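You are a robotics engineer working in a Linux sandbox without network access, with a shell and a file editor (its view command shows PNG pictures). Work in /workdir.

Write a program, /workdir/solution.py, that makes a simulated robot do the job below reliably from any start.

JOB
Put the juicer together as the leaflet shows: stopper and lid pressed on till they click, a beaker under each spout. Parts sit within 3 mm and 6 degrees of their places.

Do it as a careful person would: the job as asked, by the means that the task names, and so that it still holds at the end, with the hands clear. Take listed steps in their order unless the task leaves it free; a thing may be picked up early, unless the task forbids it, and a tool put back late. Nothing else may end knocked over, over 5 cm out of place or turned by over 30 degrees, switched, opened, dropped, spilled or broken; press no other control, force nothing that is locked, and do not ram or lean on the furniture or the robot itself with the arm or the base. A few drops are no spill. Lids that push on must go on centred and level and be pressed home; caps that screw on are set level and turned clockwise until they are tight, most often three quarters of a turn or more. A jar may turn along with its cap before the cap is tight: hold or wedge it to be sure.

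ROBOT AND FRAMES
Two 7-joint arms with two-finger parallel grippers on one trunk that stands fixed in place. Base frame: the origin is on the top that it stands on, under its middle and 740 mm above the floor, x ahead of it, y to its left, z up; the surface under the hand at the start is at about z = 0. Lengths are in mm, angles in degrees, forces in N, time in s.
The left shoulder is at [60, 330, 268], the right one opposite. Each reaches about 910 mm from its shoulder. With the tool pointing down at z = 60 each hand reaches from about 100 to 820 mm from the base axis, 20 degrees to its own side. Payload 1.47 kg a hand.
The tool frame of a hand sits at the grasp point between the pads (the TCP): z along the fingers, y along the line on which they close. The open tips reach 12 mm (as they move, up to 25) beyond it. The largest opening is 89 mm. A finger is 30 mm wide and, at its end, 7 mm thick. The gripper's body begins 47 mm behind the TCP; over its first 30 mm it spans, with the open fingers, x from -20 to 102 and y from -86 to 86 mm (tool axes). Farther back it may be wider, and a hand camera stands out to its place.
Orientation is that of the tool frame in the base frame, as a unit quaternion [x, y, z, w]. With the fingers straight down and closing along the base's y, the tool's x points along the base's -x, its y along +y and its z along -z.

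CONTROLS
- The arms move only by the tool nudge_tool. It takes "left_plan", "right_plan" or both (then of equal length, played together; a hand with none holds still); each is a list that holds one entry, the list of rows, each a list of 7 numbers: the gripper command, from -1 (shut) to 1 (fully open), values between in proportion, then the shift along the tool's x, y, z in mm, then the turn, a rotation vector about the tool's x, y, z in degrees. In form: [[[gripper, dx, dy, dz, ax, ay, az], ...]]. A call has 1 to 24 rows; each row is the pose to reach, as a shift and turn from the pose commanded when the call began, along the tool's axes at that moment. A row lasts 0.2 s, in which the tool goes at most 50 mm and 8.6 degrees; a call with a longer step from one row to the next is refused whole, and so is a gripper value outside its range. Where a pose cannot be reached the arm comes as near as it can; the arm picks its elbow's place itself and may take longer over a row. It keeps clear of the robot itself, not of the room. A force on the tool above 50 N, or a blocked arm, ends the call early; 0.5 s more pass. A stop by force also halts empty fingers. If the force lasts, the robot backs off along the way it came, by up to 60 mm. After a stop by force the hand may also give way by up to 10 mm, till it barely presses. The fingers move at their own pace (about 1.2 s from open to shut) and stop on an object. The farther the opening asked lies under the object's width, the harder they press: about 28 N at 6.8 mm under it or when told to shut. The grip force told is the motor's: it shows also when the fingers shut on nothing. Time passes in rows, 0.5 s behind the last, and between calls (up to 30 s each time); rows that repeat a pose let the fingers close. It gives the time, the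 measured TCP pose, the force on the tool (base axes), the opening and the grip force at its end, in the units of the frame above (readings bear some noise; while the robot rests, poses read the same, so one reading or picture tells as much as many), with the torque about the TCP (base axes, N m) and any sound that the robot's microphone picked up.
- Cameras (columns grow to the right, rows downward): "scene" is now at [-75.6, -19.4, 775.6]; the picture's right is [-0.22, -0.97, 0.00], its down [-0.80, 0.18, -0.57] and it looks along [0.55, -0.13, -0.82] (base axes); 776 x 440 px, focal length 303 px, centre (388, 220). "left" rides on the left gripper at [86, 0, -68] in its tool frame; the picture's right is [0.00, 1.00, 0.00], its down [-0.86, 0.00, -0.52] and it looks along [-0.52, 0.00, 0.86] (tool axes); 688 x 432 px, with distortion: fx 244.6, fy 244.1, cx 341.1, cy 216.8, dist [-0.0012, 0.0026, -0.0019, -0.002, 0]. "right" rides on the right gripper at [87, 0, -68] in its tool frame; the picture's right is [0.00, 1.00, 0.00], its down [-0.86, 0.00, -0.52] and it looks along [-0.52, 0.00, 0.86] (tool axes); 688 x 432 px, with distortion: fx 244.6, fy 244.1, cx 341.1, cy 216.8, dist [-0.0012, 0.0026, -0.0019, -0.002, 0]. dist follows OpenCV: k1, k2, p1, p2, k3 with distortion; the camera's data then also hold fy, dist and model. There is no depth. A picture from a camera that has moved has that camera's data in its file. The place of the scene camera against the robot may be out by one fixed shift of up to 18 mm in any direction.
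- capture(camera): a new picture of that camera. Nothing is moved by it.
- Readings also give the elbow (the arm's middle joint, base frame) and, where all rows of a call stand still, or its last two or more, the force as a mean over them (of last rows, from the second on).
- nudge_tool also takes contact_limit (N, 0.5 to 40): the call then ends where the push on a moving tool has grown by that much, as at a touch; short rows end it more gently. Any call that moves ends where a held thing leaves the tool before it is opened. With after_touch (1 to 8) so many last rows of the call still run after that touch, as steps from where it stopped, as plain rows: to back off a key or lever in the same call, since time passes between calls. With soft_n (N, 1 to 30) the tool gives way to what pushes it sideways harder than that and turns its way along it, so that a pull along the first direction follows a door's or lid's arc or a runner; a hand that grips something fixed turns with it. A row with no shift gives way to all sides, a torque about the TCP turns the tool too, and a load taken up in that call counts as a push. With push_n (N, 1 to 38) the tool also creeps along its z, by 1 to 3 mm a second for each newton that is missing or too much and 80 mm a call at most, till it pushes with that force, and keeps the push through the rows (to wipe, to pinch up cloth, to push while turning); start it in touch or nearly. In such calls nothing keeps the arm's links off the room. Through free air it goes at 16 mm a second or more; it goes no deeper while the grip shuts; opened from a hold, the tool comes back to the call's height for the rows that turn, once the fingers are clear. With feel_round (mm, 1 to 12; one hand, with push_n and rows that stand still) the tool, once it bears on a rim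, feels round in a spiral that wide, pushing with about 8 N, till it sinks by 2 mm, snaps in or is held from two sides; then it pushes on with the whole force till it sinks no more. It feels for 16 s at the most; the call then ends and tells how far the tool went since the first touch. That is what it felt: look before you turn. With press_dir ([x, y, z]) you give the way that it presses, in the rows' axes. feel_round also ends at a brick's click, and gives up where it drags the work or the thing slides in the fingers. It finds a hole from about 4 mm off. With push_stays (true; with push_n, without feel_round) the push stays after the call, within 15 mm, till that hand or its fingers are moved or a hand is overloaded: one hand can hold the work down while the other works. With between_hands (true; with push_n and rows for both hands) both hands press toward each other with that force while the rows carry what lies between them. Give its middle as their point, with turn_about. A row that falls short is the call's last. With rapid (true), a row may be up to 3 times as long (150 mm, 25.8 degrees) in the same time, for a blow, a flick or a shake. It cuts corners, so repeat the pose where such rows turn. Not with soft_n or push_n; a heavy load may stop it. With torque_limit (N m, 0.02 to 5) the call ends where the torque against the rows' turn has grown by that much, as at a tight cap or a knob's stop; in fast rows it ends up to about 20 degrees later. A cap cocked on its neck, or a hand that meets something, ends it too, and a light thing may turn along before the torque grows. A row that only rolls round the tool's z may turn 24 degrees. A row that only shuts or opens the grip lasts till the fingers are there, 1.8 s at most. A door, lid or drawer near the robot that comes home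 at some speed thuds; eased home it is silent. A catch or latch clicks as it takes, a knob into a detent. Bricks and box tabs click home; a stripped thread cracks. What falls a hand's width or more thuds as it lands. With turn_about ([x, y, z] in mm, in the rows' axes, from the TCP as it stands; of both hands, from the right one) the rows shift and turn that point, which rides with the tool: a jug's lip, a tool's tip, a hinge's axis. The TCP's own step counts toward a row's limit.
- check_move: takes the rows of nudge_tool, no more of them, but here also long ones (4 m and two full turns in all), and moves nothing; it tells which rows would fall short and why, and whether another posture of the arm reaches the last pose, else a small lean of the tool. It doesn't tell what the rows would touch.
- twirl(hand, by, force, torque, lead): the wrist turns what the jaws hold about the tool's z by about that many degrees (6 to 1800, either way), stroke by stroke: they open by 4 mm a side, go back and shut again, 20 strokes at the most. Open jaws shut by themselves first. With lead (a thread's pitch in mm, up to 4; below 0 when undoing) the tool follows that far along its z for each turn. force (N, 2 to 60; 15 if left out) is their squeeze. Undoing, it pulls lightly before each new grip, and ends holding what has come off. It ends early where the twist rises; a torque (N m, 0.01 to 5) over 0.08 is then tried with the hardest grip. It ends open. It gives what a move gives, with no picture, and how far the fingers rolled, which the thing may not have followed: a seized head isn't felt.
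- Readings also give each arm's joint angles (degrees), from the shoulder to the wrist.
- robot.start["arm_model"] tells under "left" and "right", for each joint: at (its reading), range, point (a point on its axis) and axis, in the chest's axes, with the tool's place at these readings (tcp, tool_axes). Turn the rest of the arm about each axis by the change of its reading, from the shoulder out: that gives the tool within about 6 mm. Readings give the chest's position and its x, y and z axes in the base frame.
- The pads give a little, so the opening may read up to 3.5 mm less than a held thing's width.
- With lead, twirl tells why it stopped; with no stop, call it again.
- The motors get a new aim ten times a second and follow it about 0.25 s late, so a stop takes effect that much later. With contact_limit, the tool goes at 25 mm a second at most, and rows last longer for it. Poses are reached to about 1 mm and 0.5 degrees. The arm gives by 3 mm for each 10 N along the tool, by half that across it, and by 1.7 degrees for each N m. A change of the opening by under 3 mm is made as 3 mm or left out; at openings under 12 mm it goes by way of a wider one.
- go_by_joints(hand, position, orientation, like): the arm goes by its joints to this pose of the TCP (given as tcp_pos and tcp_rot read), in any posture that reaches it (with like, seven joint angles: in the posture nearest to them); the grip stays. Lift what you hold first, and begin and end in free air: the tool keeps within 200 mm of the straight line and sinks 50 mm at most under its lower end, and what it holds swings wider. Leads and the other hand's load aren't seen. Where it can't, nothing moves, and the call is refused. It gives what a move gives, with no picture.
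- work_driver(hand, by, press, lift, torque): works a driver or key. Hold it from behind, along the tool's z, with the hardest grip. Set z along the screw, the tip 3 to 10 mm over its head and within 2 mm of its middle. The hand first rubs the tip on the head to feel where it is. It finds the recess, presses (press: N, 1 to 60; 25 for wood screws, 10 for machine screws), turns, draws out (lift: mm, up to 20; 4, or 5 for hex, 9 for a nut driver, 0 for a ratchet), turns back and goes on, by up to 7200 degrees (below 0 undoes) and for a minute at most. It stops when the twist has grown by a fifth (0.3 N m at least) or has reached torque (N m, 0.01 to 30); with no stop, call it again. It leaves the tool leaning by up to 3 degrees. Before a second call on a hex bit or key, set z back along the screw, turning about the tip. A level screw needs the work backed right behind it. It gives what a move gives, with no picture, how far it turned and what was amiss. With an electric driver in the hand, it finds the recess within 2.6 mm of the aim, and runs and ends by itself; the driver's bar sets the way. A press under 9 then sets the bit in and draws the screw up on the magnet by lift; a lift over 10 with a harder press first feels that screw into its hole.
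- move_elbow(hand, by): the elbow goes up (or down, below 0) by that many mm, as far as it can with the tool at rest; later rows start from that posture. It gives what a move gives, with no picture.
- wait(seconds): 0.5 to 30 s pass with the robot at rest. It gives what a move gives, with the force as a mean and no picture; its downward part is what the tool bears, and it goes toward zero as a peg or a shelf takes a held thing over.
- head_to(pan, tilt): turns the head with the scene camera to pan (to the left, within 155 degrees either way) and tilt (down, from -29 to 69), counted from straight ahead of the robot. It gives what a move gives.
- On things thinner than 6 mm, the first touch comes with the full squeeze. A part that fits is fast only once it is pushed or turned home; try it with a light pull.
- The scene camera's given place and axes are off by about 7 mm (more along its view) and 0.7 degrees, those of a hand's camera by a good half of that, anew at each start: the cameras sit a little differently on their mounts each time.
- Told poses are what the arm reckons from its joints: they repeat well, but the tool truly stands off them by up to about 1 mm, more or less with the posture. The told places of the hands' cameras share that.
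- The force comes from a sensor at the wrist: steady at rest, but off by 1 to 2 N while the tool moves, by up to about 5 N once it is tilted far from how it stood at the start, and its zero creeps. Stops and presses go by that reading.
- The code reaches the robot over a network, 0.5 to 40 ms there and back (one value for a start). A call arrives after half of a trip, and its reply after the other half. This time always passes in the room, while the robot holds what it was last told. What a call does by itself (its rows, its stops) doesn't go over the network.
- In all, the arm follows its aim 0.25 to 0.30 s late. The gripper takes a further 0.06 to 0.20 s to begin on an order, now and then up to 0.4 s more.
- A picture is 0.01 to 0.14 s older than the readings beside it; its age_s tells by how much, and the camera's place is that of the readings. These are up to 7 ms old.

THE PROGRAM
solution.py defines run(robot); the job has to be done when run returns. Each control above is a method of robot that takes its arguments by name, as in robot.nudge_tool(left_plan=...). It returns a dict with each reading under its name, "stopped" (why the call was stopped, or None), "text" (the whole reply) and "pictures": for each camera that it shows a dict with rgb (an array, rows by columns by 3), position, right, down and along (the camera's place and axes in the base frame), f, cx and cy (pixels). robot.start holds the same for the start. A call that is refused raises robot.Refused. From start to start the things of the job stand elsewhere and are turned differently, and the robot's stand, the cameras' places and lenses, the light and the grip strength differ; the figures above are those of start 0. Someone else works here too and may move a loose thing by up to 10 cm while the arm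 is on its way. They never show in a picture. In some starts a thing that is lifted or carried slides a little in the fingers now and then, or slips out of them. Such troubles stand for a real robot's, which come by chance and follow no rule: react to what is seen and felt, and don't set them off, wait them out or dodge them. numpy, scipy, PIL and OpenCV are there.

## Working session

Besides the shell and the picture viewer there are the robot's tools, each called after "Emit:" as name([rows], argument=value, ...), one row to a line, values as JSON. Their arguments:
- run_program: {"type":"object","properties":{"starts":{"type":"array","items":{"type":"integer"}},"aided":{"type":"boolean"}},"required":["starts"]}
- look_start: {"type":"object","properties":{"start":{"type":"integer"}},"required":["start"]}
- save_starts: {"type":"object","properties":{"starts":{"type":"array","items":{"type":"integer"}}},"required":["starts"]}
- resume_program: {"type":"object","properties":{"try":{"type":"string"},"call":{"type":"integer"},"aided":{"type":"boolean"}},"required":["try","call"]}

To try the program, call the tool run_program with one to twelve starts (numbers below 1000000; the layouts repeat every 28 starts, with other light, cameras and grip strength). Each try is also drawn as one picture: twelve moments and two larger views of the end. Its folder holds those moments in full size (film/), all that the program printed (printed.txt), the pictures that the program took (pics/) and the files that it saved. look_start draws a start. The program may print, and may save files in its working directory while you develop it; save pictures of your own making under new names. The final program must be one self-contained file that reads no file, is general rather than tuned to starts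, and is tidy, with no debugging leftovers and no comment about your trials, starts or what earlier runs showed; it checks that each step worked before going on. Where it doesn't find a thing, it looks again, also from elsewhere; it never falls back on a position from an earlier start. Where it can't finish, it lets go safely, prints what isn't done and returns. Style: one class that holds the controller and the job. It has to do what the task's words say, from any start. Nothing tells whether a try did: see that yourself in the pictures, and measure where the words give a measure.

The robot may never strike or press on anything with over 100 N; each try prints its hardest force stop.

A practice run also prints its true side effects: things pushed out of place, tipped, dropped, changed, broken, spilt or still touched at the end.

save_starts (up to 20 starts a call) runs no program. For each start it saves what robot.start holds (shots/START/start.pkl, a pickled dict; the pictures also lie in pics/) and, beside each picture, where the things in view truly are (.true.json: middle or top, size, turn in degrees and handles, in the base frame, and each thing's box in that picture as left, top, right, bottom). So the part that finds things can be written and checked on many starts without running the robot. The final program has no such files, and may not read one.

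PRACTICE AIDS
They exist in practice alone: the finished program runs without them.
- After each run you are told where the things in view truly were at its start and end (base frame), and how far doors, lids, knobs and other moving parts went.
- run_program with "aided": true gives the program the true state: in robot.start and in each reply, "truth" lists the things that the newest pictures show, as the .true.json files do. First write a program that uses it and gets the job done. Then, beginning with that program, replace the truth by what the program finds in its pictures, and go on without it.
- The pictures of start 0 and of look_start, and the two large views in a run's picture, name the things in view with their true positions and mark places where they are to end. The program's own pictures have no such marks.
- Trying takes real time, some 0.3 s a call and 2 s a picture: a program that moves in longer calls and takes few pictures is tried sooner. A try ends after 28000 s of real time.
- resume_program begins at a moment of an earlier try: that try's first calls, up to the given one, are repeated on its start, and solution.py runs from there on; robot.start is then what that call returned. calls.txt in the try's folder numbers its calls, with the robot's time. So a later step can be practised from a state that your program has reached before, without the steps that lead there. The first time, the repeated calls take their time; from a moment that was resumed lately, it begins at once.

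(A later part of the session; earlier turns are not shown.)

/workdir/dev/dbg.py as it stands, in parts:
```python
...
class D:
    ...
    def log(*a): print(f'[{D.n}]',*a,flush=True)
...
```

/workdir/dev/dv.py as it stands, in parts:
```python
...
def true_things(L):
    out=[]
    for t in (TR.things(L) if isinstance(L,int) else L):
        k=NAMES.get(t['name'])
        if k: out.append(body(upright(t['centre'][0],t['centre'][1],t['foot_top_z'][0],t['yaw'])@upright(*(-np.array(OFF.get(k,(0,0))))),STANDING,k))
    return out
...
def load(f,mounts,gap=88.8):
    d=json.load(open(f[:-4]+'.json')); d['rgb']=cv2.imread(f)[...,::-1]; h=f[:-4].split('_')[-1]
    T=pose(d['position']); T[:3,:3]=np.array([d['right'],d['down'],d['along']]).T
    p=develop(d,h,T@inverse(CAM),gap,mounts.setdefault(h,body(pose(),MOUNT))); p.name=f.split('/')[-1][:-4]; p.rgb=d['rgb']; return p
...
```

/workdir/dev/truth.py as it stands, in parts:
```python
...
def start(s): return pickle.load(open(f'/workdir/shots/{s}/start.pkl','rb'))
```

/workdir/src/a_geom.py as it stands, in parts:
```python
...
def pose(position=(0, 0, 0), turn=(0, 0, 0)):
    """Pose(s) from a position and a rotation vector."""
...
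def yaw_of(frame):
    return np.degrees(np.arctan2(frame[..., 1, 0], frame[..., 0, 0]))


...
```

```bash
cd /workdir; grep -E "held|set |== done|STOPPED|heard|sits|plan|press_on|:" runs/010_start41/printed.txt | cut -c1-150 | sed 's/np.float64//g; s/np.int64//g' | head -150
```

```text
[29] survey wall 695 {'right': array([-1.7, -0.7,  1. ,  0.2,  0. ,  0.2]), 'left': array([-3. ,  4.6,  4.6,  0.5, -0.2, -0.1])}
[29] == done survey clock 48.4 real 100 cpu 28
[29] plan bowl ((0.8593346058612221), 'right', ((1), (1), (12))) [  0.1 200.3] [0. 0.]
[40] plan bowl ((6.50378575758462), 'right', ((1), (1), (11))) [  5.8 100. ] [0. 0.]
[52] held bowl gap 6.1 steady 0.47 [-0.8 -0.1 -0.   0.4 -0.1  0.7] slid 0.64 [ 0.4 -0.   0.3  1.2 -0.2 -0.3] SLID
[56] held bowl gap 6.1 steady 0.60 [-0.2 -0.3 -0.3  0.1 -0.2 -0.1] slid 0.65 [-0.6 -0.2 -0.1  0.2 -0.2  0.1] SLID
[60] set bowl aside (0, 0) short 0.4 [0.0, 0.0, -1.6] []
[64] sits bowl True [ 0.   0.3 -0.5] tilt 0.2 turn -0.1
[64] == done bowl clock 124.1 real 196 cpu 34
[64] plan stopper ((3.352004498243332), 'left', ((1), (0), (4))) [0. 0.] [2.3 2.8]
[82] held stopper gap 20.8 steady 0.15 [ 0.1  0.1  0.4  0.  -0.   0. ] slid 0.10 [-6.4  0.1 -6.7  0.   0.  -0.1] 
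[86] held stopper gap 20.8 steady 0.39 [ 0.4  0.1  0.5  0.   0.1 -0. ] slid 0.55 [0.4 0.1 0.9 0.  3.3 0. ] SLID
[88] held stopper gap 20.8 steady 0.64 [-0.2  0.1 -0.4  0.   0.1 -0. ] slid 0.64 [-0.3  0.2 -0.4  0.2  0.4  0. ] 
[92] set stopper aside (0, 0) short 2.0 [-0.2, -0.2, 0.9] []
[103] heard snap
[107] sits stopper True [ 0.3 -0.4 -0.8] tilt 0.5 turn -0.4
[107] == done stopper clock 177.8 real 273 cpu 37
[107] plan cage ((5.278573453426361), 'right', ((0), (0), (3))) [0.6 0.6] [4.7 4.7]
[126] held cage gap 6.3 steady 0.81 [-0.5 -0.9  0.9  0.1 -0.1 -0.3] slid 0.81 [-0.6 -0.9  1.   0.1 -0.1 -0.4] 
[129] held cage gap 6.3 steady 0.76 [ 0.2  0.1 -0.1 -0.3  0.1  0.1] slid 0.76 [ 0.4  0.1 -0.1 -0.3  0.1  0.3] 
[133] set cage aside (0, 0) short 0.2 [-0.4, -0.2, 1.2] []
[137] sits cage True [ 0.2 -0.4 -0. ] tilt 0.2 turn 0.6
[137] == done cage clock 222.2 real 346 cpu 41
[137] plan strainer ((5.384563446044922), 'right', ((0), (0), (0))) [0.  7.2] [5.4 5.4]
[150] held strainer gap 6.1 steady 0.89 [-0.2  0.5  0.2 -0.1 -0.1  0.2] slid 0.89 [-0.4  0.4  0.2 -0.1 -0.1  0. ] 
[154] held strainer gap 6.1 steady 0.90 [ 0.1 -0.7 -0.2 -0.1  0.1 -0.2] slid 0.90 [ 0.2 -0.7 -0.2 -0.1  0.1 -0.1] 
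[158] set strainer aside (0, 0) short -0.3 [-0.6, -0.2, 0.6] []
[162] sits strainer True [-0.5  0.4 -0.5] tilt 0.3 turn 0.0
[162] == done strainer clock 261.1 real 413 cpu 44
[162] plan auger ((0.0), 'right', ((0), (0), (0))) [0.  0.1] [0. 0.]
[175] held auger gap 17.6 steady 0.77 [-0.2 -0.1  0.7 -0.2  0.4 -0. ] slid 0.85 [-2.2 -0.2  2.3  0.2 -0.   0.3] SLID
[179] held auger gap 17.6 steady 0.68 [-0.1 -0.3 -0.3 -0.4 -0.2 -0. ] slid 0.67 [-0.  -0.3 -0.4 -0.6 -0.4 -0. ] 
[183] set auger aside (0, 0) short 2.7 [-0.2, -0.8, -1.6] []
[185] held auger gap 17.6 steady 0.70 [ 0.1 -0.1  0.1 -0.  -0.2  0. ] slid 0.69 [-0.1 -0.1  0.3 -0.1 -0.3  0. ] 
[189] set auger aside (0, 0) short 2.9 [-0.2, -0.8, -1.6] []
[191] held auger gap 17.6 steady 0.66 [-0.3 -0.1 -0.  -0.   0.2 -0. ] slid 0.67 [-0.4 -0.   0.1  0.1  0.2  0.1] 
[195] set auger aside (1.5, 0) short 3.0 [-0.1, -0.3, -1.4] []
[197] held auger gap 17.6 steady 0.70 [-0.2  0.   0.2 -0.   0.4 -0. ] slid 0.72 [-0.1 -0.   0.2  0.2  0.7 -0.1] 
[201] set auger aside (-1.5, 0) short 3.5 [0.6, -0.4, -1.2] []
[203] held auger gap 17.6 steady 0.64 [-0.  -0.   0.3 -0.2  0.4 -0. ] slid 0.64 [ 0.3 -0.   0.1 -0.1  0.9  0. ] 
[207] set auger aside (0, 1.5) short 4.4 [0.0, -0.7, -1.8] []
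[209] held auger gap 17.6 steady 0.52 [-0.  -0.   0.2 -0.1  0.2 -0. ] slid 0.59 [ 0.7 -0.1 -0.  -0.3  2.3  0. ] SLID
[213] set auger aside (0, -1.5) short 3.3 [0.3, -0.7, -1.4] []
auger: the auger does not go into its place
[215] held auger gap 17.6 steady 0.57 [-0.   0.1  0.1 -0.   0.2 -0. ] slid 0.59 [-0.3  0.2  0.2  0.   0.2  0. ] 
[219] held auger gap 17.6 steady 0.63 [-0.3  0.2 -0.3  0.2 -0.1 -0. ] slid 0.76 [-0.5  0.3 -0.5  1.   0.9 -0. ] SLID
[223] set auger aside (0, 0) short 2.8 [0.0, -0.3, -1.5] []
[225] held auger gap 17.6 steady 0.76 [-0.1  0.2  0.   0.1  0.  -0. ] slid 0.76 [-0.1  0.1  0.2  0.2 -0.  -0. ] 
[229] set auger aside (0, 0) short 2.6 [-0.3, -0.4, -1.9] []
[231] held auger gap 17.6 steady 0.77 [-0.1  0.2 -0.1 -0.1  0.  -0. ] slid 0.78 [-0.1  0.2 -0.1 -0.1 -0.1 -0. ] 
[235] set auger aside (1.5, 0) short 2.6 [-0.1, 0.2, -1.7] []
[237] held auger gap 17.6 steady 0.78 [-0.1 -0.1  0.3 -0.3  0.2 -0. ] slid 0.78 [-0.2 -0.   0.4 -0.4  0.1 -0.1] 
[241] set auger aside (-1.5, 0) short 2.9 [-0.2, -0.4, -1.9] []
[243] held auger gap 17.6 steady 0.76 [-0.1  0.1  0.1 -0.  -0.1 -0. ] slid 0.78 [-0.  -0.1  0.  -0.  -0.3 -0.1] 
[247] set auger aside (0, 1.5) short 2.9 [-0.1, -0.3, -1.7] []
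[249] held auger gap 17.6 steady 0.76 [ 0.3  0.1  0.   0.2 -0.1 -0. ] slid 0.77 [ 0.5  0.1 -0.2  0.1 -0.1 -0. ] 
[253] set auger aside (0, -1.5) short 2.9 [0.0, 0.0, -1.7] []
[255] held auger gap 17.6 steady 0.77 [-0.2  0.1 -0.2  0.  -0.  -0. ] slid 0.77 [-0.1  0.  -0.2 -0.  -0.1 -0. ] 
[257] held auger gap 17.6 steady 0.79 [-0.1  0.  -0.1  0.   0.1 -0. ] slid 0.79 [-0.2  0.  -0.1  0.   0.  -0. ] 
[261] set auger aside (0, 0) short 2.9 [-0.3, -0.4, -1.3] []
[263] held auger gap 17.6 steady 0.78 [ 0.3  0.1  0.4  0.1 -0.  -0. ] slid 0.78 [ 0.1  0.1  0.5  0.1 -0.2 -0. ] 
[267] set auger aside (0, 0) short 2.9 [0.0, -0.5, -1.4] []
[269] held auger gap 17.6 steady 0.79 [-0.2 -0.1 -0.2 -0.2  0.  -0. ] slid 0.79 [-0.2 -0.1 -0.2 -0.2  0.   0. ] 
[273] set auger aside (1.5, 0) short 3.0 [-0.1, 0.0, -1.8] []
[275] held auger gap 17.6 steady 0.78 [ 0.3 -0.  -0.   0.  -0.1 -0. ] slid 0.79 [ 0.3 -0.1 -0.   0.  -0.2  0.1] 
[279] set auger aside (-1.5, 0) short 2.7 [-0.1, -0.4, -2.0] []
[281] held auger gap 17.6 steady 0.79 [-0.1  0.   0.1  0.1  0.2 -0. ] slid 0.81 [-0.1  0.   0.1  0.  -0.1 -0. ] 
[285] set auger aside (0, 1.5) short 3.1 [-0.1, -0.4, -1.9] []
[287] held auger gap 17.6 steady 0.79 [ 0.  -0.  -0.1  0.   0.  -0. ] slid 0.80 [-0.  -0.  -0.1 -0.1 -0.3  0. ] 
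[291] set auger aside (0, -1.5) short 2.8 [0.1, -0.2, -1.4] []
[293] held auger gap 17.6 steady 0.79 [-0.1 -0.  -0.1 -0.  -0.  -0. ] slid 0.81 [-0.1 -0.1 -0.1 -0.1 -0.3 -0. ] 
[297] held auger gap 17.6 steady 0.82 [-0.3 -0.2 -0.1 -0.2  0.2  0. ] slid 0.82 [-0.3 -0.2 -0.1 -0.3  0.1  0. ] 
[301] set auger aside (0, 0) short 3.0 [0.1, -0.2, -1.7] []
[303] held auger gap 17.6 steady 0.80 [ 0.1 -0.2 -0.1 -0.  -0.2  0. ] slid 0.82 [ 0.1 -0.2 -0.2  0.  -0.3  0. ] 
[307] set auger aside (0, 0) short 2.9 [-0.4, -0.1, -1.4] []
[309] held auger gap 17.6 steady 0.79 [-0.   0.1 -0.2  0.3 -0.  -0. ] slid 0.81 [-0.   0.  -0.2  0.3 -0.2  0. ] 
[313] set auger aside (1.5, 0) short 2.6 [-0.2, -0.4, -1.6] []
[315] held auger gap 17.6 steady 0.80 [ 0.2 -0.1  0.4 -0.1  0.1 -0. ] slid 0.85 [ 0.  -0.2  0.5 -0.  -0.4  0.1] SLID
[319] set auger aside (-1.5, 0) short 3.1 [-0.1, -0.2, -1.5] []
[321] held auger gap 17.6 steady 0.83 [-0.1  0.1 -0.4  0.1  0.1 -0. ] slid 0.84 [ 0.  -0.1 -0.6  0.3 -0.  -0. ] 
[325] set auger aside (0, 1.5) short 2.9 [-0.5, -0.1, -1.8] []
[327] held auger gap 17.6 steady 0.85 [ 0.2 -0.1  0.2 -0.  -0.  -0. ] slid 0.83 [ 0.2 -0.2  0.2  0.  -0.1  0. ] 
[331] set auger aside (0, -1.5) short 3.1 [-0.1, -0.4, -1.5] []
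[333] held auger gap 17.6 steady 0.84 [ 0.1 -0.  -0.1  0.  -0.1 -0. ] slid 0.84 [ 0.1 -0.2 -0.2  0.1 -0.5  0.1] 
[337] held auger gap 17.6 steady 0.79 [ 0.2  0.2 -0.   0.3 -0.2 -0. ] slid 0.78 [ 0.4  0.1 -0.2  0.4 -0.2 -0. ] 
[341] set auger aside (0, 0) short 2.9 [0.0, 0.0, -1.5] []
[343] held auger gap 17.6 steady 0.77 [ 0.   0.1 -0.   0.1  0.  -0. ] slid 0.77 [ 0.   0.2  0.   0.1  0.1 -0. ] 
[347] set auger aside (0, 0) short 2.9 [0.0, 0.3, -1.4] []
[349] held auger gap 17.6 steady 0.76 [ 0.   0.1  0.  -0.1 -0.  -0. ] slid 0.79 [-0.   0.   0.1 -0.2 -0.1 -0.1] 
[353] set auger aside (1.5, 0) short 2.9 [-0.2, -0.2, -1.5] []
[355] held auger gap 17.6 steady 0.76 [ 0.1  0.   0.2 -0.1 -0.  -0. ] slid 0.81 [ 0.1  0.   0.2 -0.2 -0.2 -0. ] SLID
[359] set auger aside (-1.5, 0) short 2.9 [0.2, -0.1, -1.5] []
[361] held auger gap 17.6 steady 0.78 [-0.2  0.1 -0.2  0.1  0.1 -0. ] slid 0.77 [-0.2  0.1 -0.2  0.2  0.3 -0. ] 
[365] set auger aside (0, 1.5) short 3.1 [0.2, 0.2, -1.7] []
[367] held auger gap 17.6 steady 0.78 [-0.1 -0.1  0.2 -0.2  0.1 -0. ] slid 0.79 [ 0.  -0.1  0.1 -0.4  0.1  0. ] 
[371] set auger aside (0, -1.5) short 3.1 [-0.3, 0.4, -1.9] []
[373] held auger gap 17.6 steady 0.76 [-0.1 -0.   0.  -0.1  0.1 -0. ] slid 0.77 [-0.1  0.   0.1 -0.1 -0.  -0.1] 
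[375] held auger gap 17.6 steady 0.78 [-0.3 -0.  -0.1 -0.   0.  -0. ] slid 0.79 [-0.2 -0.2 -0.2  0.1 -0.   0. ] 
[379] set auger aside (0, 0) short 3.1 [-0.3, -0.1, -1.7] []
[381] held auger gap 17.6 steady 0.76 [ 0.1 -0.1  0.1  0.  -0.  -0. ] slid 0.76 [ 0.1 -0.1  0.1 -0.   0.  -0.1] 
[385] set auger aside (0, 0) short 3.1 [0.0, 0.0, -1.9] []
[387] held auger gap 17.6 steady 0.78 [ 0.1 -0.1  0.1 -0.1 -0.1 -0. ] slid 0.82 [ 0.1 -0.3  0.   0.  -0.2  0. ] SLID
[391] set auger aside (1.5, 0) short 3.1 [0.1, -0.2, -1.8] []
[393] held auger gap 17.6 steady 0.79 [-0.   0.  -0.2  0.1 -0.  -0. ] slid 0.84 [ 0.  -0.2 -0.3  0.2 -0.4 -0. ] SLID
[397] set auger aside (-1.5, 0) short 3.0 [0.1, 0.0, -1.9] []
[399] held auger gap 17.6 steady 0.81 [ 0.  -0.   0.1  0.1 -0.2 -0. ] slid 0.81 [ 0.1 -0.2  0.   0.2 -0.5  0. ] 
[403] set auger aside (0, 1.5) short 3.0 [-0.1, 0.1, -1.8] []
[405] held auger gap 17.6 steady 0.79 [-0.2 -0.1 -0.1 -0.  -0.1 -0. ] slid 0.80 [-0.2 -0.3 -0.1  0.1 -0.3  0.1] 
[409] set auger aside (0, -1.5) short 3.0 [-0.2, 0.1, -1.5] []
[410] plan auger ((0.0), 'left', ((0), (0), (0))) [0. 0.] [0. 0.]
[429] heard thud
[466] survey wall 695 {'right': array([-1.7, -0.6,  1. ,  0.2,  0. ,  0.2]), 'left': array([-3. ,  4.6,  4.5,  0.5, -0.2, -0.1])}
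[466] plan auger ((0.0), 'right', ((0), (0), (0))) [  0.  202.4] [0. 0.]
[483] held auger gap 18.1 steady 0.76 [ 0.2  0.2  0.9  0.1  0.6 -0. ] slid 0.82 [-2.3  0.3  2.6  0.  -0.1 -0. ] SLID
[487] held auger gap 18.1 steady 0.68 [ 0.2 -0.2 -0.  -0.5  0.1  0. ] slid 0.71 [ 0.4 -0.1 -0.  -0.7  0.4  0.1] 
[491] set auger aside (0, 0) short 2.4 [-0.4, -0.2, -1.7] []
[495] sits auger True [ 0.3 -0.   1.2] tilt 0.1 turn 0.1
[495] == done auger clock 776.3 real 1124 cpu 74
[495] plan lid ((0.0), 'right', ((0), (0), (0))) [  0.  200.6] [0. 0.]
[507] held lid gap 47.7 steady 0.60 [-0.7 -0.4  0.1 -0.8 -0.7 -0.4] slid 0.66 [-1.6 -0.3  1.5 -1.4 -2.   2.2] SLID
[511] held lid gap 47.7 steady 0.75 [ 0.1  0.1 -0.1 -0.   0.3 -0.2] slid 0.73 [ 1.1  0.1 -0.9  0.3  0.   2.6] 
[515] set lid aside (0, 0) short 6.4 [-0.6, -1.3, -1.9] []
[519] sits lid True [-0.5 -0.5  0.1] tilt 0.7 turn 1.7
[525] press_on -0.49933602421788237 []
[531] heard snap
[533] sits lid True [ 0.5 -0.6 -0.3] tilt 0.2 turn 1.2
[533] == done lid clock 833.2 real 1224 cpu 76
[533] plan pusher ((5.596411868088184), 'left', ((3), (0), (8))) [0. 0.] [0.9 0.9]
[550] held pusher gap 49.6 steady 0.72 [-0.4 -0.1  1.1 -0.  -0.2  0. ] slid 0.76 [ 1.8  0.1  1.3  0.   1.2 -0.2] SLID
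[553] held pusher gap 49.6 steady 0.71 [-0.9 -0.2 -0.1 -0.1  0.1  0. ] slid 0.77 [-3.2  0.  -0.3  0.2 -2.2 -0.1] SLID
[557] set pusher aside (0, 0) short 3.1 [-2.7, 1.6, 0.7] []
[559] held pusher gap 49.6 steady 0.75 [ 0.1  0.  -0.1  0.1 -0.8  0. ] slid 0.75 [-0.   0.2 -0.2  0.2 -1.2 -0.1] 
[563] set pusher aside (0, 0) short 3.0 [-1.8, 0.5, -1.4] []
[565] held pusher gap 49.6 steady 0.72 [-0.4  0.3  0.2  0.5 -0.6  0. ] slid 0.77 [-0.4 -0.1  0.1 -0.4 -1.3 -0. ] SLID
[569] set pusher aside (1.5, 0) short 1.7 [-2.2, -0.3, 0.4] []
[573] sits pusher True [-0.4  0.5  0.1] tilt 0.2 turn -0.0
[573] == done pusher clock 890.0 real 1326 cpu 79
[573] plan beaker ((6.837055918790874), 'right', ((3), (0), (0))) [0.  0.2] [4.  7.1]
[591] held beaker gap 56.5 steady 0.89 [ 0.9  0.3 -0.2  0.1 -0.1 -0. ] slid 0.89 [ 1.3  0.3 -0.3  0.   0.  -0.3] 
[594] held beaker gap 56.5 steady 0.93 [-0.  -0.1  0.1 -0.1  0.2  0. ] slid 0.92 [-2.1  0.   1.  -0.1 -0.9 -0. ] 
[596] held beaker gap 56.5 steady 0.93 [ 0.  -0.1  0.2 -0.1 -0.1  0. ] slid 0.94 [ 4.6 -0.4  2.   0.1  5.1 -0.1] 
[602] set beaker aside (0, 0) short 0.1 [0.2, 0.1, 1.7] []
[606] sits beaker True [ 0.2  3.  -0. ] tilt 0.0 turn 0.1
[606] plan beaker ((113.88965267651685), 'right', ((1), (0), (8))) [103.4 103.1] [4.1 7.1]
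beaker: no hand can bring the beaker to its place
[606] plan beaker ((113.88965267651685), 'right', ((1), (0), (8))) [103.4 103.1] [4.1 7.1]
beaker: no hand can bring the beaker to its place
[606] plan beaker ((113.88965267651685), 'right', ((1), (0), (8))) [103.4 103.1] [4.1 7.1]
beaker: no hand can bring the beaker to its place
[606] plan beaker ((113.88965267651685), 'right', ((1), (0), (8))) [103.4 103.1] [4.1 7.1]
```

```bash
cd /workdir; grep -E "held|set |== done|STOPPED|heard|sits|plan|press_on|:" runs/010_start47/printed.txt | cut -c1-190 | sed 's/np.float64//g; s/np.int64//g' | head -70; ls runs/010_start0 runs/010_start0/film; tail -30 runs/010_start0/calls.txt | cut -c1-200
```

```text
[30] survey wall 745 {'right': array([-0.4, -0.4, -0.3,  0.2, -0.1,  0.2]), 'left': array([  0.5,  -0.9, -14. ,   0. ,   0.1,  -0.4])}
[30] == done survey clock 47.4 real 100 cpu 28
[30] plan bowl ((0.7241789549589157), 'left', ((1), (0), (8))) [0.3 0. ] [0. 0.]
[42] held bowl gap 6.0 steady 0.54 [-0.3  0.1  0.3 -0.4  0.  -0.5] slid 0.69 [ 0.1 -0.  -0.  -1.  -0.1 -1.1] SLID
bowl: the left arm cannot go there: it found no way there; nothing moved
[43] held bowl gap 6.0 steady 0.66 [-0.1 -0.1 -0.6 -0.1 -0.1 -0. ] slid 0.67 [-0.1 -0.  -0.6 -0.2 -0.1 -0. ] 
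[44] held bowl gap 6.0 steady 0.69 [ 0.1  0.1 -0.1  0.   0.1 -0. ] slid 0.69 [ 0.1  0.1 -0.1 -0.   0.1  0. ] 
[45] held bowl gap 6.0 steady 0.67 [ 0.   0.   0.1 -0.   0.   0. ] slid 0.67 [-0.1 -0.   0.2 -0.1 -0.  -0. ] 
[46] held bowl gap 6.0 steady 0.68 [ 0.  0.  0. -0.  0. -0.] slid 0.69 [ 0.1 -0.  -0.   0.   0.  -0. ] 
[47] held bowl gap 6.0 steady 0.67 [-0.1  0.  -0.1 -0.  -0.  -0. ] slid 0.67 [ 0.  -0.  -0.2  0.   0.   0. ] 
[48] held bowl gap 6.0 steady 0.68 [ 0.1 -0.   0.   0.   0.   0.1] slid 0.68 [ 0.1 -0.   0.   0.   0.   0.1] 
[50] held bowl gap 6.0 steady 0.64 [-0.1  0.1  0.5 -0.   0.1  0.2] slid 0.64 [-0.2  0.1  0.6 -0.1  0.1  0.1] 
[54] set bowl aside (0, 0) short 0.2 [-0.8, 0.0, -0.8] []
[57] plan bowl ((0.0), 'left', ((0), (0), (3))) [0.3 0. ] [0. 0.]
[69] held bowl gap 5.7 steady 0.48 [ 0.5  0.6 -0.3 -0.7 -0.3  0.1] slid 0.70 [-1.9  1.7 -0.  -2.2 -0.2 -3.5] SLID
[72] held bowl gap 5.1 steady 0.59 [-1.5 -0.3 -0.1 -0.4 -0.4 -0.1] slid 0.60 [-2.3  0.1 -0.2 -0.8 -0.3 -0.6] 
[76] set bowl aside (0, 0) short -0.5 [0.4, -0.2, -0.9] []
[80] sits bowl True [ 0.7  0.3 -0.6] tilt 0.7 turn -0.6
[80] == done bowl clock 139.7 real 228 cpu 38
[80] plan stopper ((2.9531890377402306), 'right', ((0), (0), (4))) [0. 0.] [2.3 2.8]
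[97] held stopper gap 20.7 steady 0.68 [ 0.2 -0.   0.2 -0.   0.   0. ] slid 0.81 [ 1.8 -0.1 -0.6  0.   5.  -0. ] SLID
[100] held stopper gap 20.7 steady 0.65 [-0.  -0.1  0.1 -0.  -0.   0. ] slid 0.66 [-0.2 -0.1  0.3  0.  -0.6  0. ] 
[104] set stopper aside (0, 0) short 1.0 [0.2, -0.6, 2.7] []
[111] heard snap
[115] sits stopper True [ 0.4  1.2 -0.2] tilt 0.5 turn -0.5
[115] == done stopper clock 186.4 real 293 cpu 41
[115] plan cage ((4.674292087554932), 'right', ((0), (0), (7))) [0.  0.9] [4.7 4.7]
[129] held cage gap 6.3 steady 0.83 [-0.5 -0.7  0.4  0.   0.1 -0.5] slid 0.83 [-0.5 -0.8  0.5 -0.   0.1 -0.5] 
[133] held cage gap 6.3 steady 0.81 [ 0.   0.2 -0.2 -0.2 -0.  -0.3] slid 0.81 [-0.   0.2 -0.2 -0.2 -0.1 -0.4] 
[137] set cage aside (0, 0) short 0.4 [-0.4, 0.4, 0.7] []
[141] sits cage True [0.1 0.  0.3] tilt 0.0 turn 1.7
[141] == done cage clock 221.2 real 355 cpu 45
[141] plan strainer ((8.59960275975998), 'right', ((0), (0), (17))) [  3.2 106.3] [5.4 5.4]
[154] held strainer gap 6.0 steady 0.83 [-0.1 -0.2  0.   0.2 -0.1  0.1] slid 0.83 [-0.1 -0.2  0.   0.1 -0.   0. ] 
[157] held strainer gap 6.0 steady 0.85 [ 0.2  0.4 -0.2 -0.4  0.  -0.2] slid 0.85 [ 0.2  0.5 -0.3 -0.4  0.  -0.2] 
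[161] set strainer aside (0, 0) short 0.0 [-0.2, 0.6, 0.5] []
[165] sits strainer True [-0.1  0.2  0. ] tilt 0.2 turn 0.0
[165] == done strainer clock 256.3 real 417 cpu 48
[165] plan auger ((0.5652451573405415), 'right', ((1), (0), (8))) [0.  1.2] [0. 0.]
auger: the right arm cannot go there: it found no way there; nothing moved
[166] plan auger ((0.5652451573405415), 'right', ((1), (0), (8))) [0.  1.2] [0. 0.]
auger: the right arm cannot go there: it found no way there; nothing moved
[166] plan auger ((0.5652451573405415), 'right', ((1), (0), (8))) [0.  1.2] [0. 0.]
auger: the right arm cannot go there: it found no way there; nothing moved
[166] plan auger ((0.5652451573405415), 'right', ((1), (0), (8))) [0.  1.2] [0. 0.]
auger: the right arm cannot go there: it found no way there; nothing moved
runs/010_start0:
calls.txt
film
film.png
log.pkl
map.pkl
pics
printed.txt
solution.py

runs/010_start0/film:
00_0s.png
01_34s.png
02_99s.png
03_130s.png
04_166s.png
05_232s.png
06_294s.png
07_406s.png
08_507s.png
09_629s.png
10_868s.png
11_917s.png
540 872.6 s go_by_joints
541 872.7 s capture
542 875.0 s go_by_joints
543 875.1 s capture
544 880.5 s go_by_joints
545 880.5 s capture
546 883.0 s go_by_joints
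547 883.0 s capture
548 885.1 s go_by_joints
549 885.1 s capture
550 887.8 s go_by_joints
551 889.7 s go_by_joints
552 890.9 s go_by_joints
553 893.7 s go_by_joints
554 896.5 s go_by_joints
555 898.0 s go_by_joints
556 898.0 s capture
557 900.3 s go_by_joints
558 902.6 s go_by_joints
559 904.7 s go_by_joints
560 904.8 s capture
561 906.7 s go_by_joints
562 907.9 s go_by_joints
563 907.9 s capture
564 912.5 s go_by_joints
565 912.5 s capture
566 915.0 s go_by_joints
567 915.0 s capture
568 917.1 s go_by_joints
569 917.1 s capture
```

```bash
cd /workdir; sed -n 14,60p runs/010_start47/printed.txt | cut -c1-190 | sed 's/np.float64//g; s/np.int64//g'; sed -n 40,50p runs/010_start47/calls.txt | cut -c1-200; python3 - <<'E'
import pickle,numpy as np
np.set_printoptions(precision=1,suppress=True,linewidth=200)
P,L=pickle.load(open('runs/010_start47/log.pkl','rb'))
for p in P:
    if p['n'] in (42,165): print(p['n'],p['hand'],p['tool'])
for l in L:
    if l[0] in (41,164,30,31,32): print(l)
E
```

```text
[24] route left 0.0 0 0
[26] route left 0.0 0 0
[28] route left 0.0 0 0
[30] survey wall 745 {'right': array([-0.4, -0.4, -0.3,  0.2, -0.1,  0.2]), 'left': array([  0.5,  -0.9, -14. ,   0. ,   0.1,  -0.4])}
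     base [ 318.4 -120.7] -24.3 0.8 next []
     stopper [ 531.9 -199.5] 0.1 0.85 next [(0.19)]
     strainer [479.4  87. ] 3.8 0.82 next []
     beaker [ 484.2 -633.4] 0.3 0.8 next [(0.39), (0.35), (0.07), (0.19)]
     beaker [374.  135.8] -0.1 0.75 next [(0.39), (0.35), (0.07), (0.19)]
     auger [185.9 216.1] -0.4 0.69 next [(0.32), (0.21), (0.24)]
     cage [246.8  82.7] 7.0 0.68 next [(0.11), (0.04), (0.1)]
     lid [ 449.9 -455.7] -58.0 0.65 next [(0.25), (0.17)]
     bowl [ 243.2 -417.1] 84.1 0.62 next [(0.23), (0.22)]
     pusher [280.9 284.1] -2.9 0.62 next [(0.26), (0.22), (0.23)]
[30] == done survey clock 47.4 real 100 cpu 28
[30] plan bowl ((0.7241789549589157), 'left', ((1), (0), (8))) [0.3 0. ] [0. 0.]
[31] route left 0.0 0 0
[33] track bowl l fit 0.63 w 1631 [ 0.1  1.1 -0.  -0.  -0.  -0.8]
[36] track bowl l fit 0.62 w 1557 [-0.6  0.1 -0.  -0.  -0.   0. ]
[42] held bowl gap 6.0 steady 0.54 [-0.3  0.1  0.3 -0.4  0.  -0.5] slid 0.69 [ 0.1 -0.  -0.  -1.  -0.1 -1.1] SLID
[42] carry bowl 0.3 way 0 turn 0
[42] route left 0.3 0 1
bowl: the left arm cannot go there: it found no way there; nothing moved
[43] held bowl gap 6.0 steady 0.66 [-0.1 -0.1 -0.6 -0.1 -0.1 -0. ] slid 0.67 [-0.1 -0.  -0.6 -0.2 -0.1 -0. ] 
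[43] carry bowl 202.7 way 0 turn 0
[44] held bowl gap 6.0 steady 0.69 [ 0.1  0.1 -0.1  0.   0.1 -0. ] slid 0.69 [ 0.1  0.1 -0.1 -0.   0.1  0. ] 
[44] carry bowl 200.8 way 0 turn 0
[45] held bowl gap 6.0 steady 0.67 [ 0.   0.   0.1 -0.   0.   0. ] slid 0.67 [-0.1 -0.   0.2 -0.1 -0.  -0. ] 
[45] carry bowl 207.4 way 0 turn 0
[46] held bowl gap 6.0 steady 0.68 [ 0.  0.  0. -0.  0. -0.] slid 0.69 [ 0.1 -0.  -0.   0.   0.  -0. ] 
[46] carry bowl 202.9 way 0 turn 0
[47] held bowl gap 6.0 steady 0.67 [-0.1  0.  -0.1 -0.  -0.  -0. ] slid 0.67 [ 0.  -0.  -0.2  0.   0.   0. ] 
[47] carry bowl 201.5 way 0 turn 0
[48] held bowl gap 6.0 steady 0.68 [ 0.1 -0.   0.   0.   0.   0.1] slid 0.68 [ 0.1 -0.   0.   0.   0.   0.1] 
[48] carry bowl 0.6 way 0 turn 0
[48] route left 0.0 0 0
[50] held bowl gap 6.0 steady 0.64 [-0.1  0.1  0.5 -0.   0.1  0.2] slid 0.64 [-0.2  0.1  0.6 -0.1  0.1  0.1] 
[54] set bowl aside (0, 0) short 0.2 [-0.8, 0.0, -0.8] []
[57] plan bowl ((0.0), 'left', ((0), (0), (3))) [0.3 0. ] [0. 0.]
[58] route left 0.0 0 0
[60] track bowl l fit 0.70 w 1629 [ 0.9 -0.1 -0.   0.  -0.   0.9]
[63] track bowl l fit 0.65 w 1628 [-0.1  0.1 -0.   0.  -0.   0.2]
[69] held bowl gap 5.7 steady 0.48 [ 0.5  0.6 -0.3 -0.7 -0.3  0.1] slid 0.70 [-1.9  1.7 -0.  -2.2 -0.2 -3.5] SLID
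[69] carry bowl 1.9 way 0 turn 0
[69] route left 0.8 0 2
[72] held bowl gap 5.1 steady 0.59 [-1.5 -0.3 -0.1 -0.4 -0.4 -0.1] slid 0.60 [-2.3  0.1 -0.2 -0.8 -0.3 -0.6] 
[72] track base l fit 0.76 w 1081 [-0.9  0.6 -0.  -0.  -0.   0.3]
40 87.9 s nudge_tool
41 89.2 s nudge_tool
42 89.2 s capture
43 90.1 s capture
44 90.6 s capture
45 91.1 s capture
46 91.6 s capture
47 92.1 s capture
48 92.7 s capture
49 95.0 s go_by_joints
50 95.0 s capture
42 left [[   0.9    0.4   -0.2  222.9]
 [   0.4   -0.9   -0.1 -363.7]
 [  -0.3   -0.    -1.   156.6]
 [   0.     0.     0.     1. ]]
165 right [[  -0.2   -1.     0.   363.5]
 [  -1.     0.2   -0.  -128.3]
 [  -0.    -0.    -1.   314.5]
 [   0.     0.     0.     1. ]]
(32, 'left', True, array([-0.1, -0.2, -0. ,  0. ,  0. , -0. ]), array([72.3, 58.5, -0.8, 41.5, 15.9, 78.8, 93. ]), [-0.3, -0.7, 0.5])
(41, 'left', False, array([-0.1,  0.2,  0.5,  0.1,  0. , -0. ]), array([71.9, 59. ,  0. , 40.4, 15.2, 79.7, 92.6]), [-0.9, 0.0, -0.9])
(164, 'right', False, array([-0.8, -0.5,  0.3, -0. , -0.4, -0.4]), array([ 29.7, -22.4,   3.2, 124.7,   1.2,  77.5, 131.5]), [0.2, 0.6, -0.7])
```

```bash
cd /workdir; cat dev/truth.py dev/mont.py dev/t6.py; ls shots | head -50; python3 - <<'E'
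import sys; sys.path.insert(0,'dev')
from dv import *
for L in range(28):
    T=true_things(L)
    print(L,' '.join(f'{t.kind[:3]}({t.pose[0,3]:.0f},{t.pose[1,3]:.0f})'+(f'@{yaw_of(t.pose):.0f}' if t.kind=='base' else '') for t in sorted(T,key=lambda t:t.kind)))
E
```

```text
import json,pickle,glob,numpy as np
def things(s):
    out=[]
    for c in ['scene','right','left']:
        for t in json.load(open(f'/workdir/shots/{s}/pics/000_{c}.true.json'))['things']:
            if not any(o['name']==t['name'] and np.allclose(o['centre'],t['centre'],atol=2) for o in out): out.append(t)
    return out
def start(s): return pickle.load(open(f'/workdir/shots/{s}/start.pkl','rb'))
import cv2,glob,sys,numpy as np
def mont(fs,out='/workdir/pics/a.png',cols=2,crop=None,k=1,gamma=0.8):
    ims=[]
    for f in fs:
        im=cv2.imread(f) if isinstance(f,str) else f
        if crop: im=im[crop[1]:crop[3],crop[0]:crop[2]]
        im=((im/255.)**gamma*255).astype(np.uint8)
        if k!=1: im=cv2.resize(im,None,fx=k,fy=k,interpolation=cv2.INTER_CUBIC if k>1 else cv2.INTER_AREA)
        if isinstance(f,str): cv2.putText(im,f.split('/')[-1][:-4],(4,14),0,0.5,(0,255,255),1)
        ims.append(im)
    H=max(i.shape[0] for i in ims);W=max(i.shape[1] for i in ims)
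    ims=[np.pad(i,((0,H-i.shape[0]),(0,W-i.shape[1]),(0,0))) for i in ims]
    while len(ims)%cols: ims.append(ims[0]*0)
    cv2.imwrite(out,np.vstack([np.hstack(ims[i:i+cols]) for i in range(0,len(ims),cols)]))
from dv import *
for s in map(int,sys.argv[1:]):
    M={}; ps=[load(f,M) for f in sorted(glob.glob(f'/workdir/runs/009_start{s}/pics/*.png'))[3:]]; colourise(ps); t0=time.time()
    for h in M: set_true([p for p in ps if p.hand==h])
    print(s,{h:twist(M[h].pose) for h in M},ps[0].table,ps[-1].table)
    T=true_things(s%28); F=[]
    for k in MARKS:
        C=[size_up(ps,k,x,y,[]) for x,y in spot(ps,k,(-60,740,-1150,800),5 if k=='beaker' else 3)]
        o=[]
        for c in C:
            t=min([t for t in T if t.kind==k],key=lambda t:norm(t.pose[:2,3]-c.pose[:2,3])); d=norm(t.pose[:2,3]-c.pose[:2,3])
            o.append(f"{c.fit:.2f}"+(f"*({d:.0f},{wrap(yaw_of(c.pose)-yaw_of(t.pose),PERIOD.get(k,1)):.0f})" if d<15 else f"@{c.pose[:2,3]}"))
        print('  ',k,*o)
        F+=sorted(C,key=lambda c:-c.fit)[:2 if k=='beaker' else 1]
    t1=time.time(); settle(F,F,True)
    print('  ',{h:twist(M[h].pose) for h in M},round(t1-t0),round(time.time()-t1,1))
    print('   ',' '.join(f"{c.kind[:4]}({d[0]:.1f},{d[1]:.1f},{wrap(yaw_of(c.pose)-yaw_of(t.pose),PERIOD.get(c.kind,.01)):.1f})" for c in F for t in [min([t for t in T if t.kind==c.kind],key=lambda t:norm(t.pose[:2,3]-c.pose[:2,3]))] for d in [c.pose[:2,3]-t.pose[:2,3]]))
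    pickle.dump((ps,F,M),open(f'/tmp/sv{s}.pkl','wb'))
0
1
10
11
12
13
14
15
16
17
18
19
2
20
21
22
23
24
25
26
27
3
4
5
6
7
8
9
0 aug(265,278) bas(527,-143)@73 bea(415,293) bea(246,-569) bow(234,-370) cag(278,41) lid(491,-448) pus(419,176) sto(370,-198) str(456,32)
1 aug(222,180) bas(416,-255)@72 bea(484,140) bea(392,-611) bow(129,-506) cag(79,-151) lid(509,-523) pus(356,88) sto(299,-428) str(381,-42)
2 aug(168,71) bas(188,-147)@-16 bea(600,-219) bea(335,-706) bow(228,-451) cag(299,33) lid(616,-466) pus(379,134) sto(351,-287) str(432,22)
3 aug(8,132) bas(264,-173)@34 bea(364,191) bea(411,-638) bow(130,-511) cag(305,77) lid(564,-415) pus(128,-4) sto(369,-330) str(460,-171)
4 aug(209,184) bas(337,-325)@-178 bea(475,103) bea(409,-688) bow(225,-562) cag(145,2) lid(448,-528) pus(359,181) sto(486,-281) str(442,-28)
5 aug(269,412) bas(244,65)@130 bea(463,258) bea(662,-52) bow(234,-187) cag(238,257) lid(577,-315) pus(374,256) sto(512,9) str(457,142)
6 aug(233,435) bas(224,133)@42 bea(478,456) bea(172,-245) bow(207,-102) cag(272,320) lid(460,-219) pus(406,336) sto(411,-108) str(460,154)
7 aug(187,-104) bas(199,-489)@126 bea(477,-146) bea(301,-1025) bow(216,-782) cag(252,-293) lid(462,-833) pus(375,-106) sto(452,-518) str(417,-345)
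8 aug(302,465) bas(242,138)@-29 bea(436,468) bea(283,-283) bow(275,-98) cag(241,324) lid(507,-234) pus(141,429) sto(444,-393) str(461,335)
9 aug(223,231) bas(200,-163)@-64 bea(444,293) bea(450,-590) bow(337,-409) cag(290,103) lid(492,-133) pus(158,1) sto(225,-380) str(450,30)
10 aug(403,311) bas(230,86)@-152 bea(482,437) bea(271,-342) bow(186,-151) cag(245,291) lid(415,-272) pus(282,487) sto(357,-92) str(505,103)
11 aug(272,416) bas(266,50)@102 bea(413,139) bea(499,-466) bow(329,-256) cag(296,298) lid(608,-197) pus(369,442) sto(530,-1) str(444,300)
12 aug(100,169) bas(358,-0)@-90 bea(303,308) bea(366,-384) bow(291,-181) cag(302,151) lid(539,-335) pus(206,384) sto(329,-459) str(458,183)
13 aug(295,158) bas(400,-135)@89 bea(391,176) bea(495,-614) bow(113,-519) cag(122,22) lid(454,-482) pus(74,218) sto(291,-257) str(321,29)
14 aug(170,87) bas(290,-287)@167 bea(400,-59) bea(339,-796) bow(297,-526) cag(93,-179) lid(539,-707) pus(292,43) sto(654,-387) str(489,-312)
15 aug(194,237) bas(221,-107)@131 bea(418,12) bea(370,-593) bow(183,-489) cag(219,70) lid(472,-447) pus(336,300) sto(591,-120) str(441,168)
16 aug(449,39) bas(425,-160)@87 bea(167,148) bea(311,-712) bow(315,-390) cag(167,-147) lid(527,-526) pus(331,124) sto(654,-246) str(318,22)
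17 aug(255,70) bas(292,-313)@-71 bea(486,76) bea(444,-800) bow(202,-584) cag(192,-119) lid(449,-607) pus(378,40) sto(488,-377) str(410,-77)
18 aug(148,172) bas(400,50)@-1 bea(432,351) bea(279,-459) bow(257,-295) cag(434,244) lid(478,-323) pus(320,323) sto(575,-48) str(191,-100)
19 aug(186,216) bas(319,-121)@-24 bea(375,136) bea(484,-634) bow(244,-416) cag(248,83) lid(450,-456) pus(282,284) sto(532,-200) str(480,86)
20 aug(174,111) bas(334,-24)@-79 bea(394,282) bea(377,-167) bow(241,-398) cag(405,168) lid(424,-505) pus(237,220) sto(269,-222) str(516,-177)
21 aug(280,146) bas(246,-256)@77 bea(428,94) bea(395,-561) bow(190,-504) cag(205,-31) lid(551,-227) pus(452,183) sto(411,-203) str(444,-53)
22 aug(201,93) bas(503,-367)@-93 bea(450,22) bea(348,-543) bow(201,-521) cag(308,-150) lid(604,-610) pus(334,80) sto(497,-220) str(456,-130)
23 aug(199,278) bas(221,-75)@158 bea(388,280) bea(288,-608) bow(275,-315) cag(91,108) lid(604,-463) pus(337,110) sto(572,-241) str(460,115)
24 aug(126,137) bas(347,-238)@12 bea(428,175) bea(306,-415) bow(382,-615) cag(154,-110) lid(586,-558) pus(331,154) sto(495,-206) str(427,-27)
25 aug(201,439) bas(331,45)@-83 bea(467,441) bea(344,-446) bow(150,-136) cag(150,135) lid(556,-278) pus(379,410) sto(325,166) str(383,270)
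26 aug(420,463) bas(282,145)@-112 bea(481,230) bea(433,-384) bow(203,-149) cag(256,360) lid(440,-220) pus(491,323) sto(407,-3) str(529,56)
27 aug(299,163) bas(562,-250)@-179 bea(492,166) bea(285,-636) bow(267,-456) cag(211,-80) lid(468,-539) pus(402,143) sto(240,-244) str(413,-63)
```

```bash
cd /workdir; grep -rn "check_move" runs/*/solution.py dev/*.py | head -5; python3 - <<'E'
import sys; sys.path.insert(0,'dev')
from dv import *
s=TR.start(19)
for k,v in s.items():
    if k not in('pictures','text'): print(k,v)
E
```

```text
runs/006_start0/solution.py:13:    o=robot.check_move(right_plan=[[[1,0,0,100,0,0,0],[1,-250,0,100,0,0,0],[1,-250,0,300,0,0,0]]]); print(o)
runs/006_start0/solution.py:14:    o=robot.check_move(right_plan=[[[1,0,0,100,0,0,0]]]); print(o)
stopped None
clock 0.0
left_tcp_pos [369.1, 130.4, 382.0]
left_tcp_rot [0.0, 1.0, 0.0, 0.001]
left_contact_force [0.0, 0.0, 0.0]
left_ft_torque [0.0, 0.0, 0.0]
left_finger_gap 88.8
left_finger_force 0.1
left_joint angles [52.1, -21.3, -14.9, 111.9, -5.4, 88.6, -141.8]
left_elbow [34.0, 385.0, 559.1]
right_tcp_pos [344.8, -185.4, 349.3]
right_tcp_rot [0.0, 1.0, -0.001, 0.0]
right_contact_force [0.0, 0.0, 0.0]
right_ft_torque [0.0, 0.0, 0.0]
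right_finger_gap 88.8
right_finger_force 0.0
right_joint angles [61.3, -34.6, -24.2, 124.9, -13.5, 87.4, -138.4]
right_elbow [18.0, -452.0, 536.0]
chest position [-0.1, 0.1, 267.9]
chest axes [[1.0, 0.0, 0.0], [0.0, 1.0, 0.0], [0.0, 0.0, 1.0]]
head pan, tilt [-16.5, 59.6]
arm_model {'left': {'at': [52.08, -21.27, -14.94, 111.91, -5.43, 88.65, -141.76], 'range': [[-175.0, 175.0], [-116.0, 118.0], [-175.0, 175.0], [-3.0, 181.0], [-175.0, 175.0], [-95.0, 178.0], [-175.0, 175.0]], 'point': [[60.0, 330.0, 0.0], [60.0, 330.0, 0.0], [-5.3, 413.8, 273.1], [34.4, 384.9, 291.5], [309.2, 177.6, 360.9], [309.2, 177.6, 360.9], [369.0, 130.6, 264.0]], 'axis': [[0.0, 0.0, -1.0], [0.7888, 0.6146, 0.0], [0.223, -0.2862, -0.9319], [0.6145, 0.7833, -0.0935], [-0.7853, 0.6187, 0.0226], [0.6189, 0.7855, 0.0011], [-0.0015, -0.0003, 1.0]], 'slides': [False, False, False, False, False, False, False], 'tcp': [369.3, 130.6, 114.2], 'tool_axes': [[-1.0, -0.0001, -0.0015], [-0.0001, 1.0, 0.0003], [0.0015, 0.0003, -1.0]]}, 'right': {'at': [61.28, -34.63, -24.16, 124.9, -13.51, 87.43, -138.41], 'range': [[-175.0, 175.0], [-116.0, 118.0], [-175.0, 175.0], [-3.0, 181.0], [-175.0, 175.0], [-95.0, 178.0], [-175.0, 175.0]], 'point': [[60.0, -330.0, 0.0], [60.0, -330.0, 0.0], [-20.0, -476.0, 241.1], [17.8, -451.8, 268.3], [288.0, -235.7, 328.1], [288.0, -235.7, 328.1], [344.8, -185.3, 231.0]], 'axis': [[0.0, 0.0, 1.0], [-0.8769, 0.4806, 0.0], [-0.2731, -0.4984, 0.8228], [-0.6383, 0.7338, 0.2326], [0.7466, 0.6638, -0.0455], [-0.6645, 0.7473, -0.0008], [0.0001, -0.001, -1.0]], 'slides': [False, False, False, False, False, False, False], 'tcp': [344.8, -185.4, 81.2], 'tool_axes': [[-1.0, -0.0008, -0.0001], [-0.0008, 1.0, -0.001], [0.0001, -0.001, -1.0]]}}
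```

View /workdir/runs/010_start47/film.png

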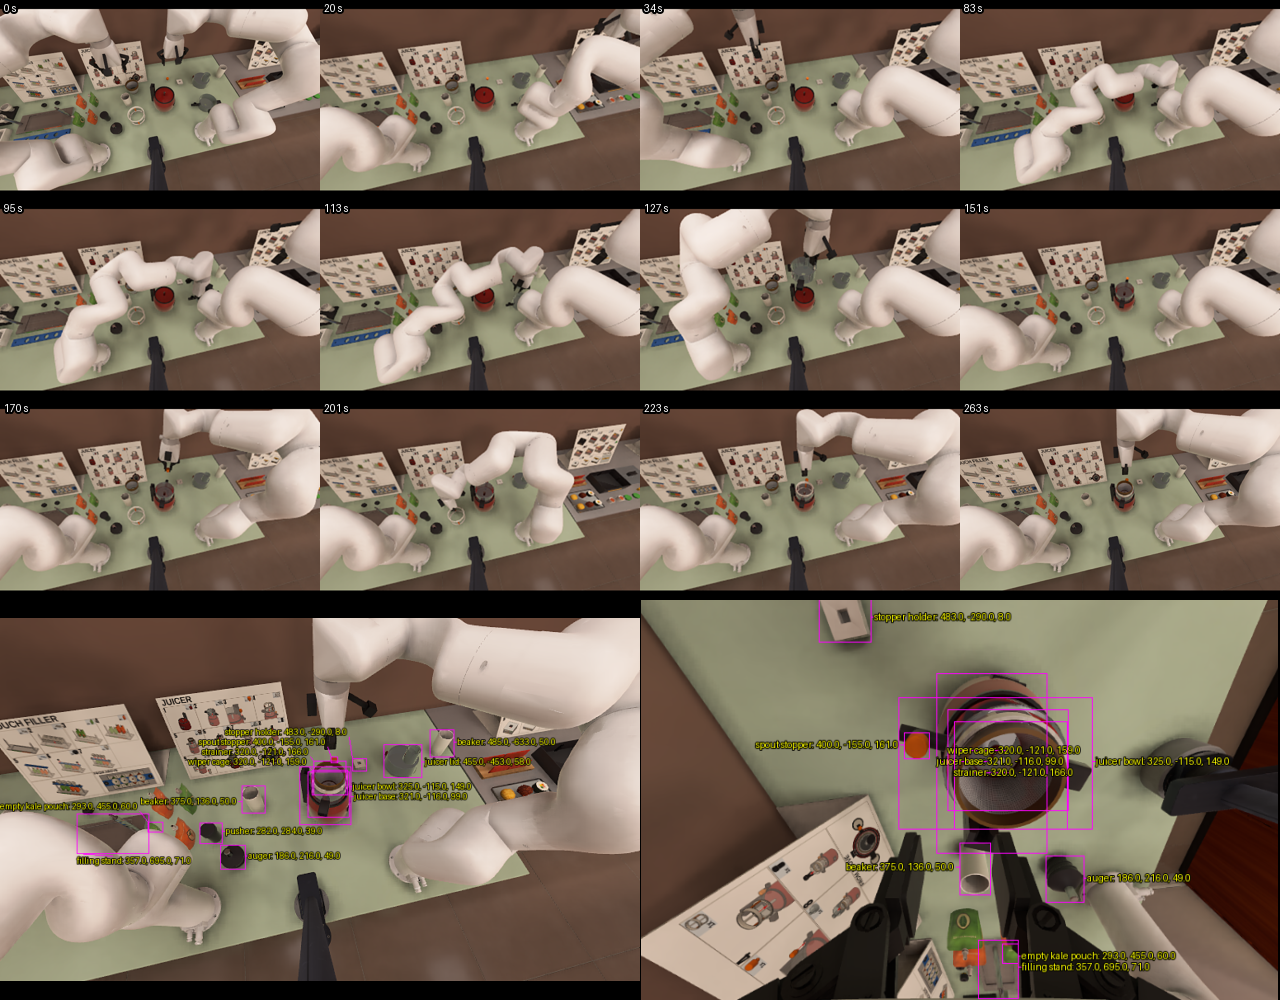

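```bash
cd /workdir; grep -n -i "short\|posture\|reach" runs/006_start0/printed.txt | cut -c1-900 | head
```

```text
26:{'stopped': None, 'text': 'every row is in reach', 'every row is in reach': '', 'pictures': {}}
27:{'stopped': None, 'text': 'every row is in reach', 'every row is in reach': '', 'pictures': {}}
```

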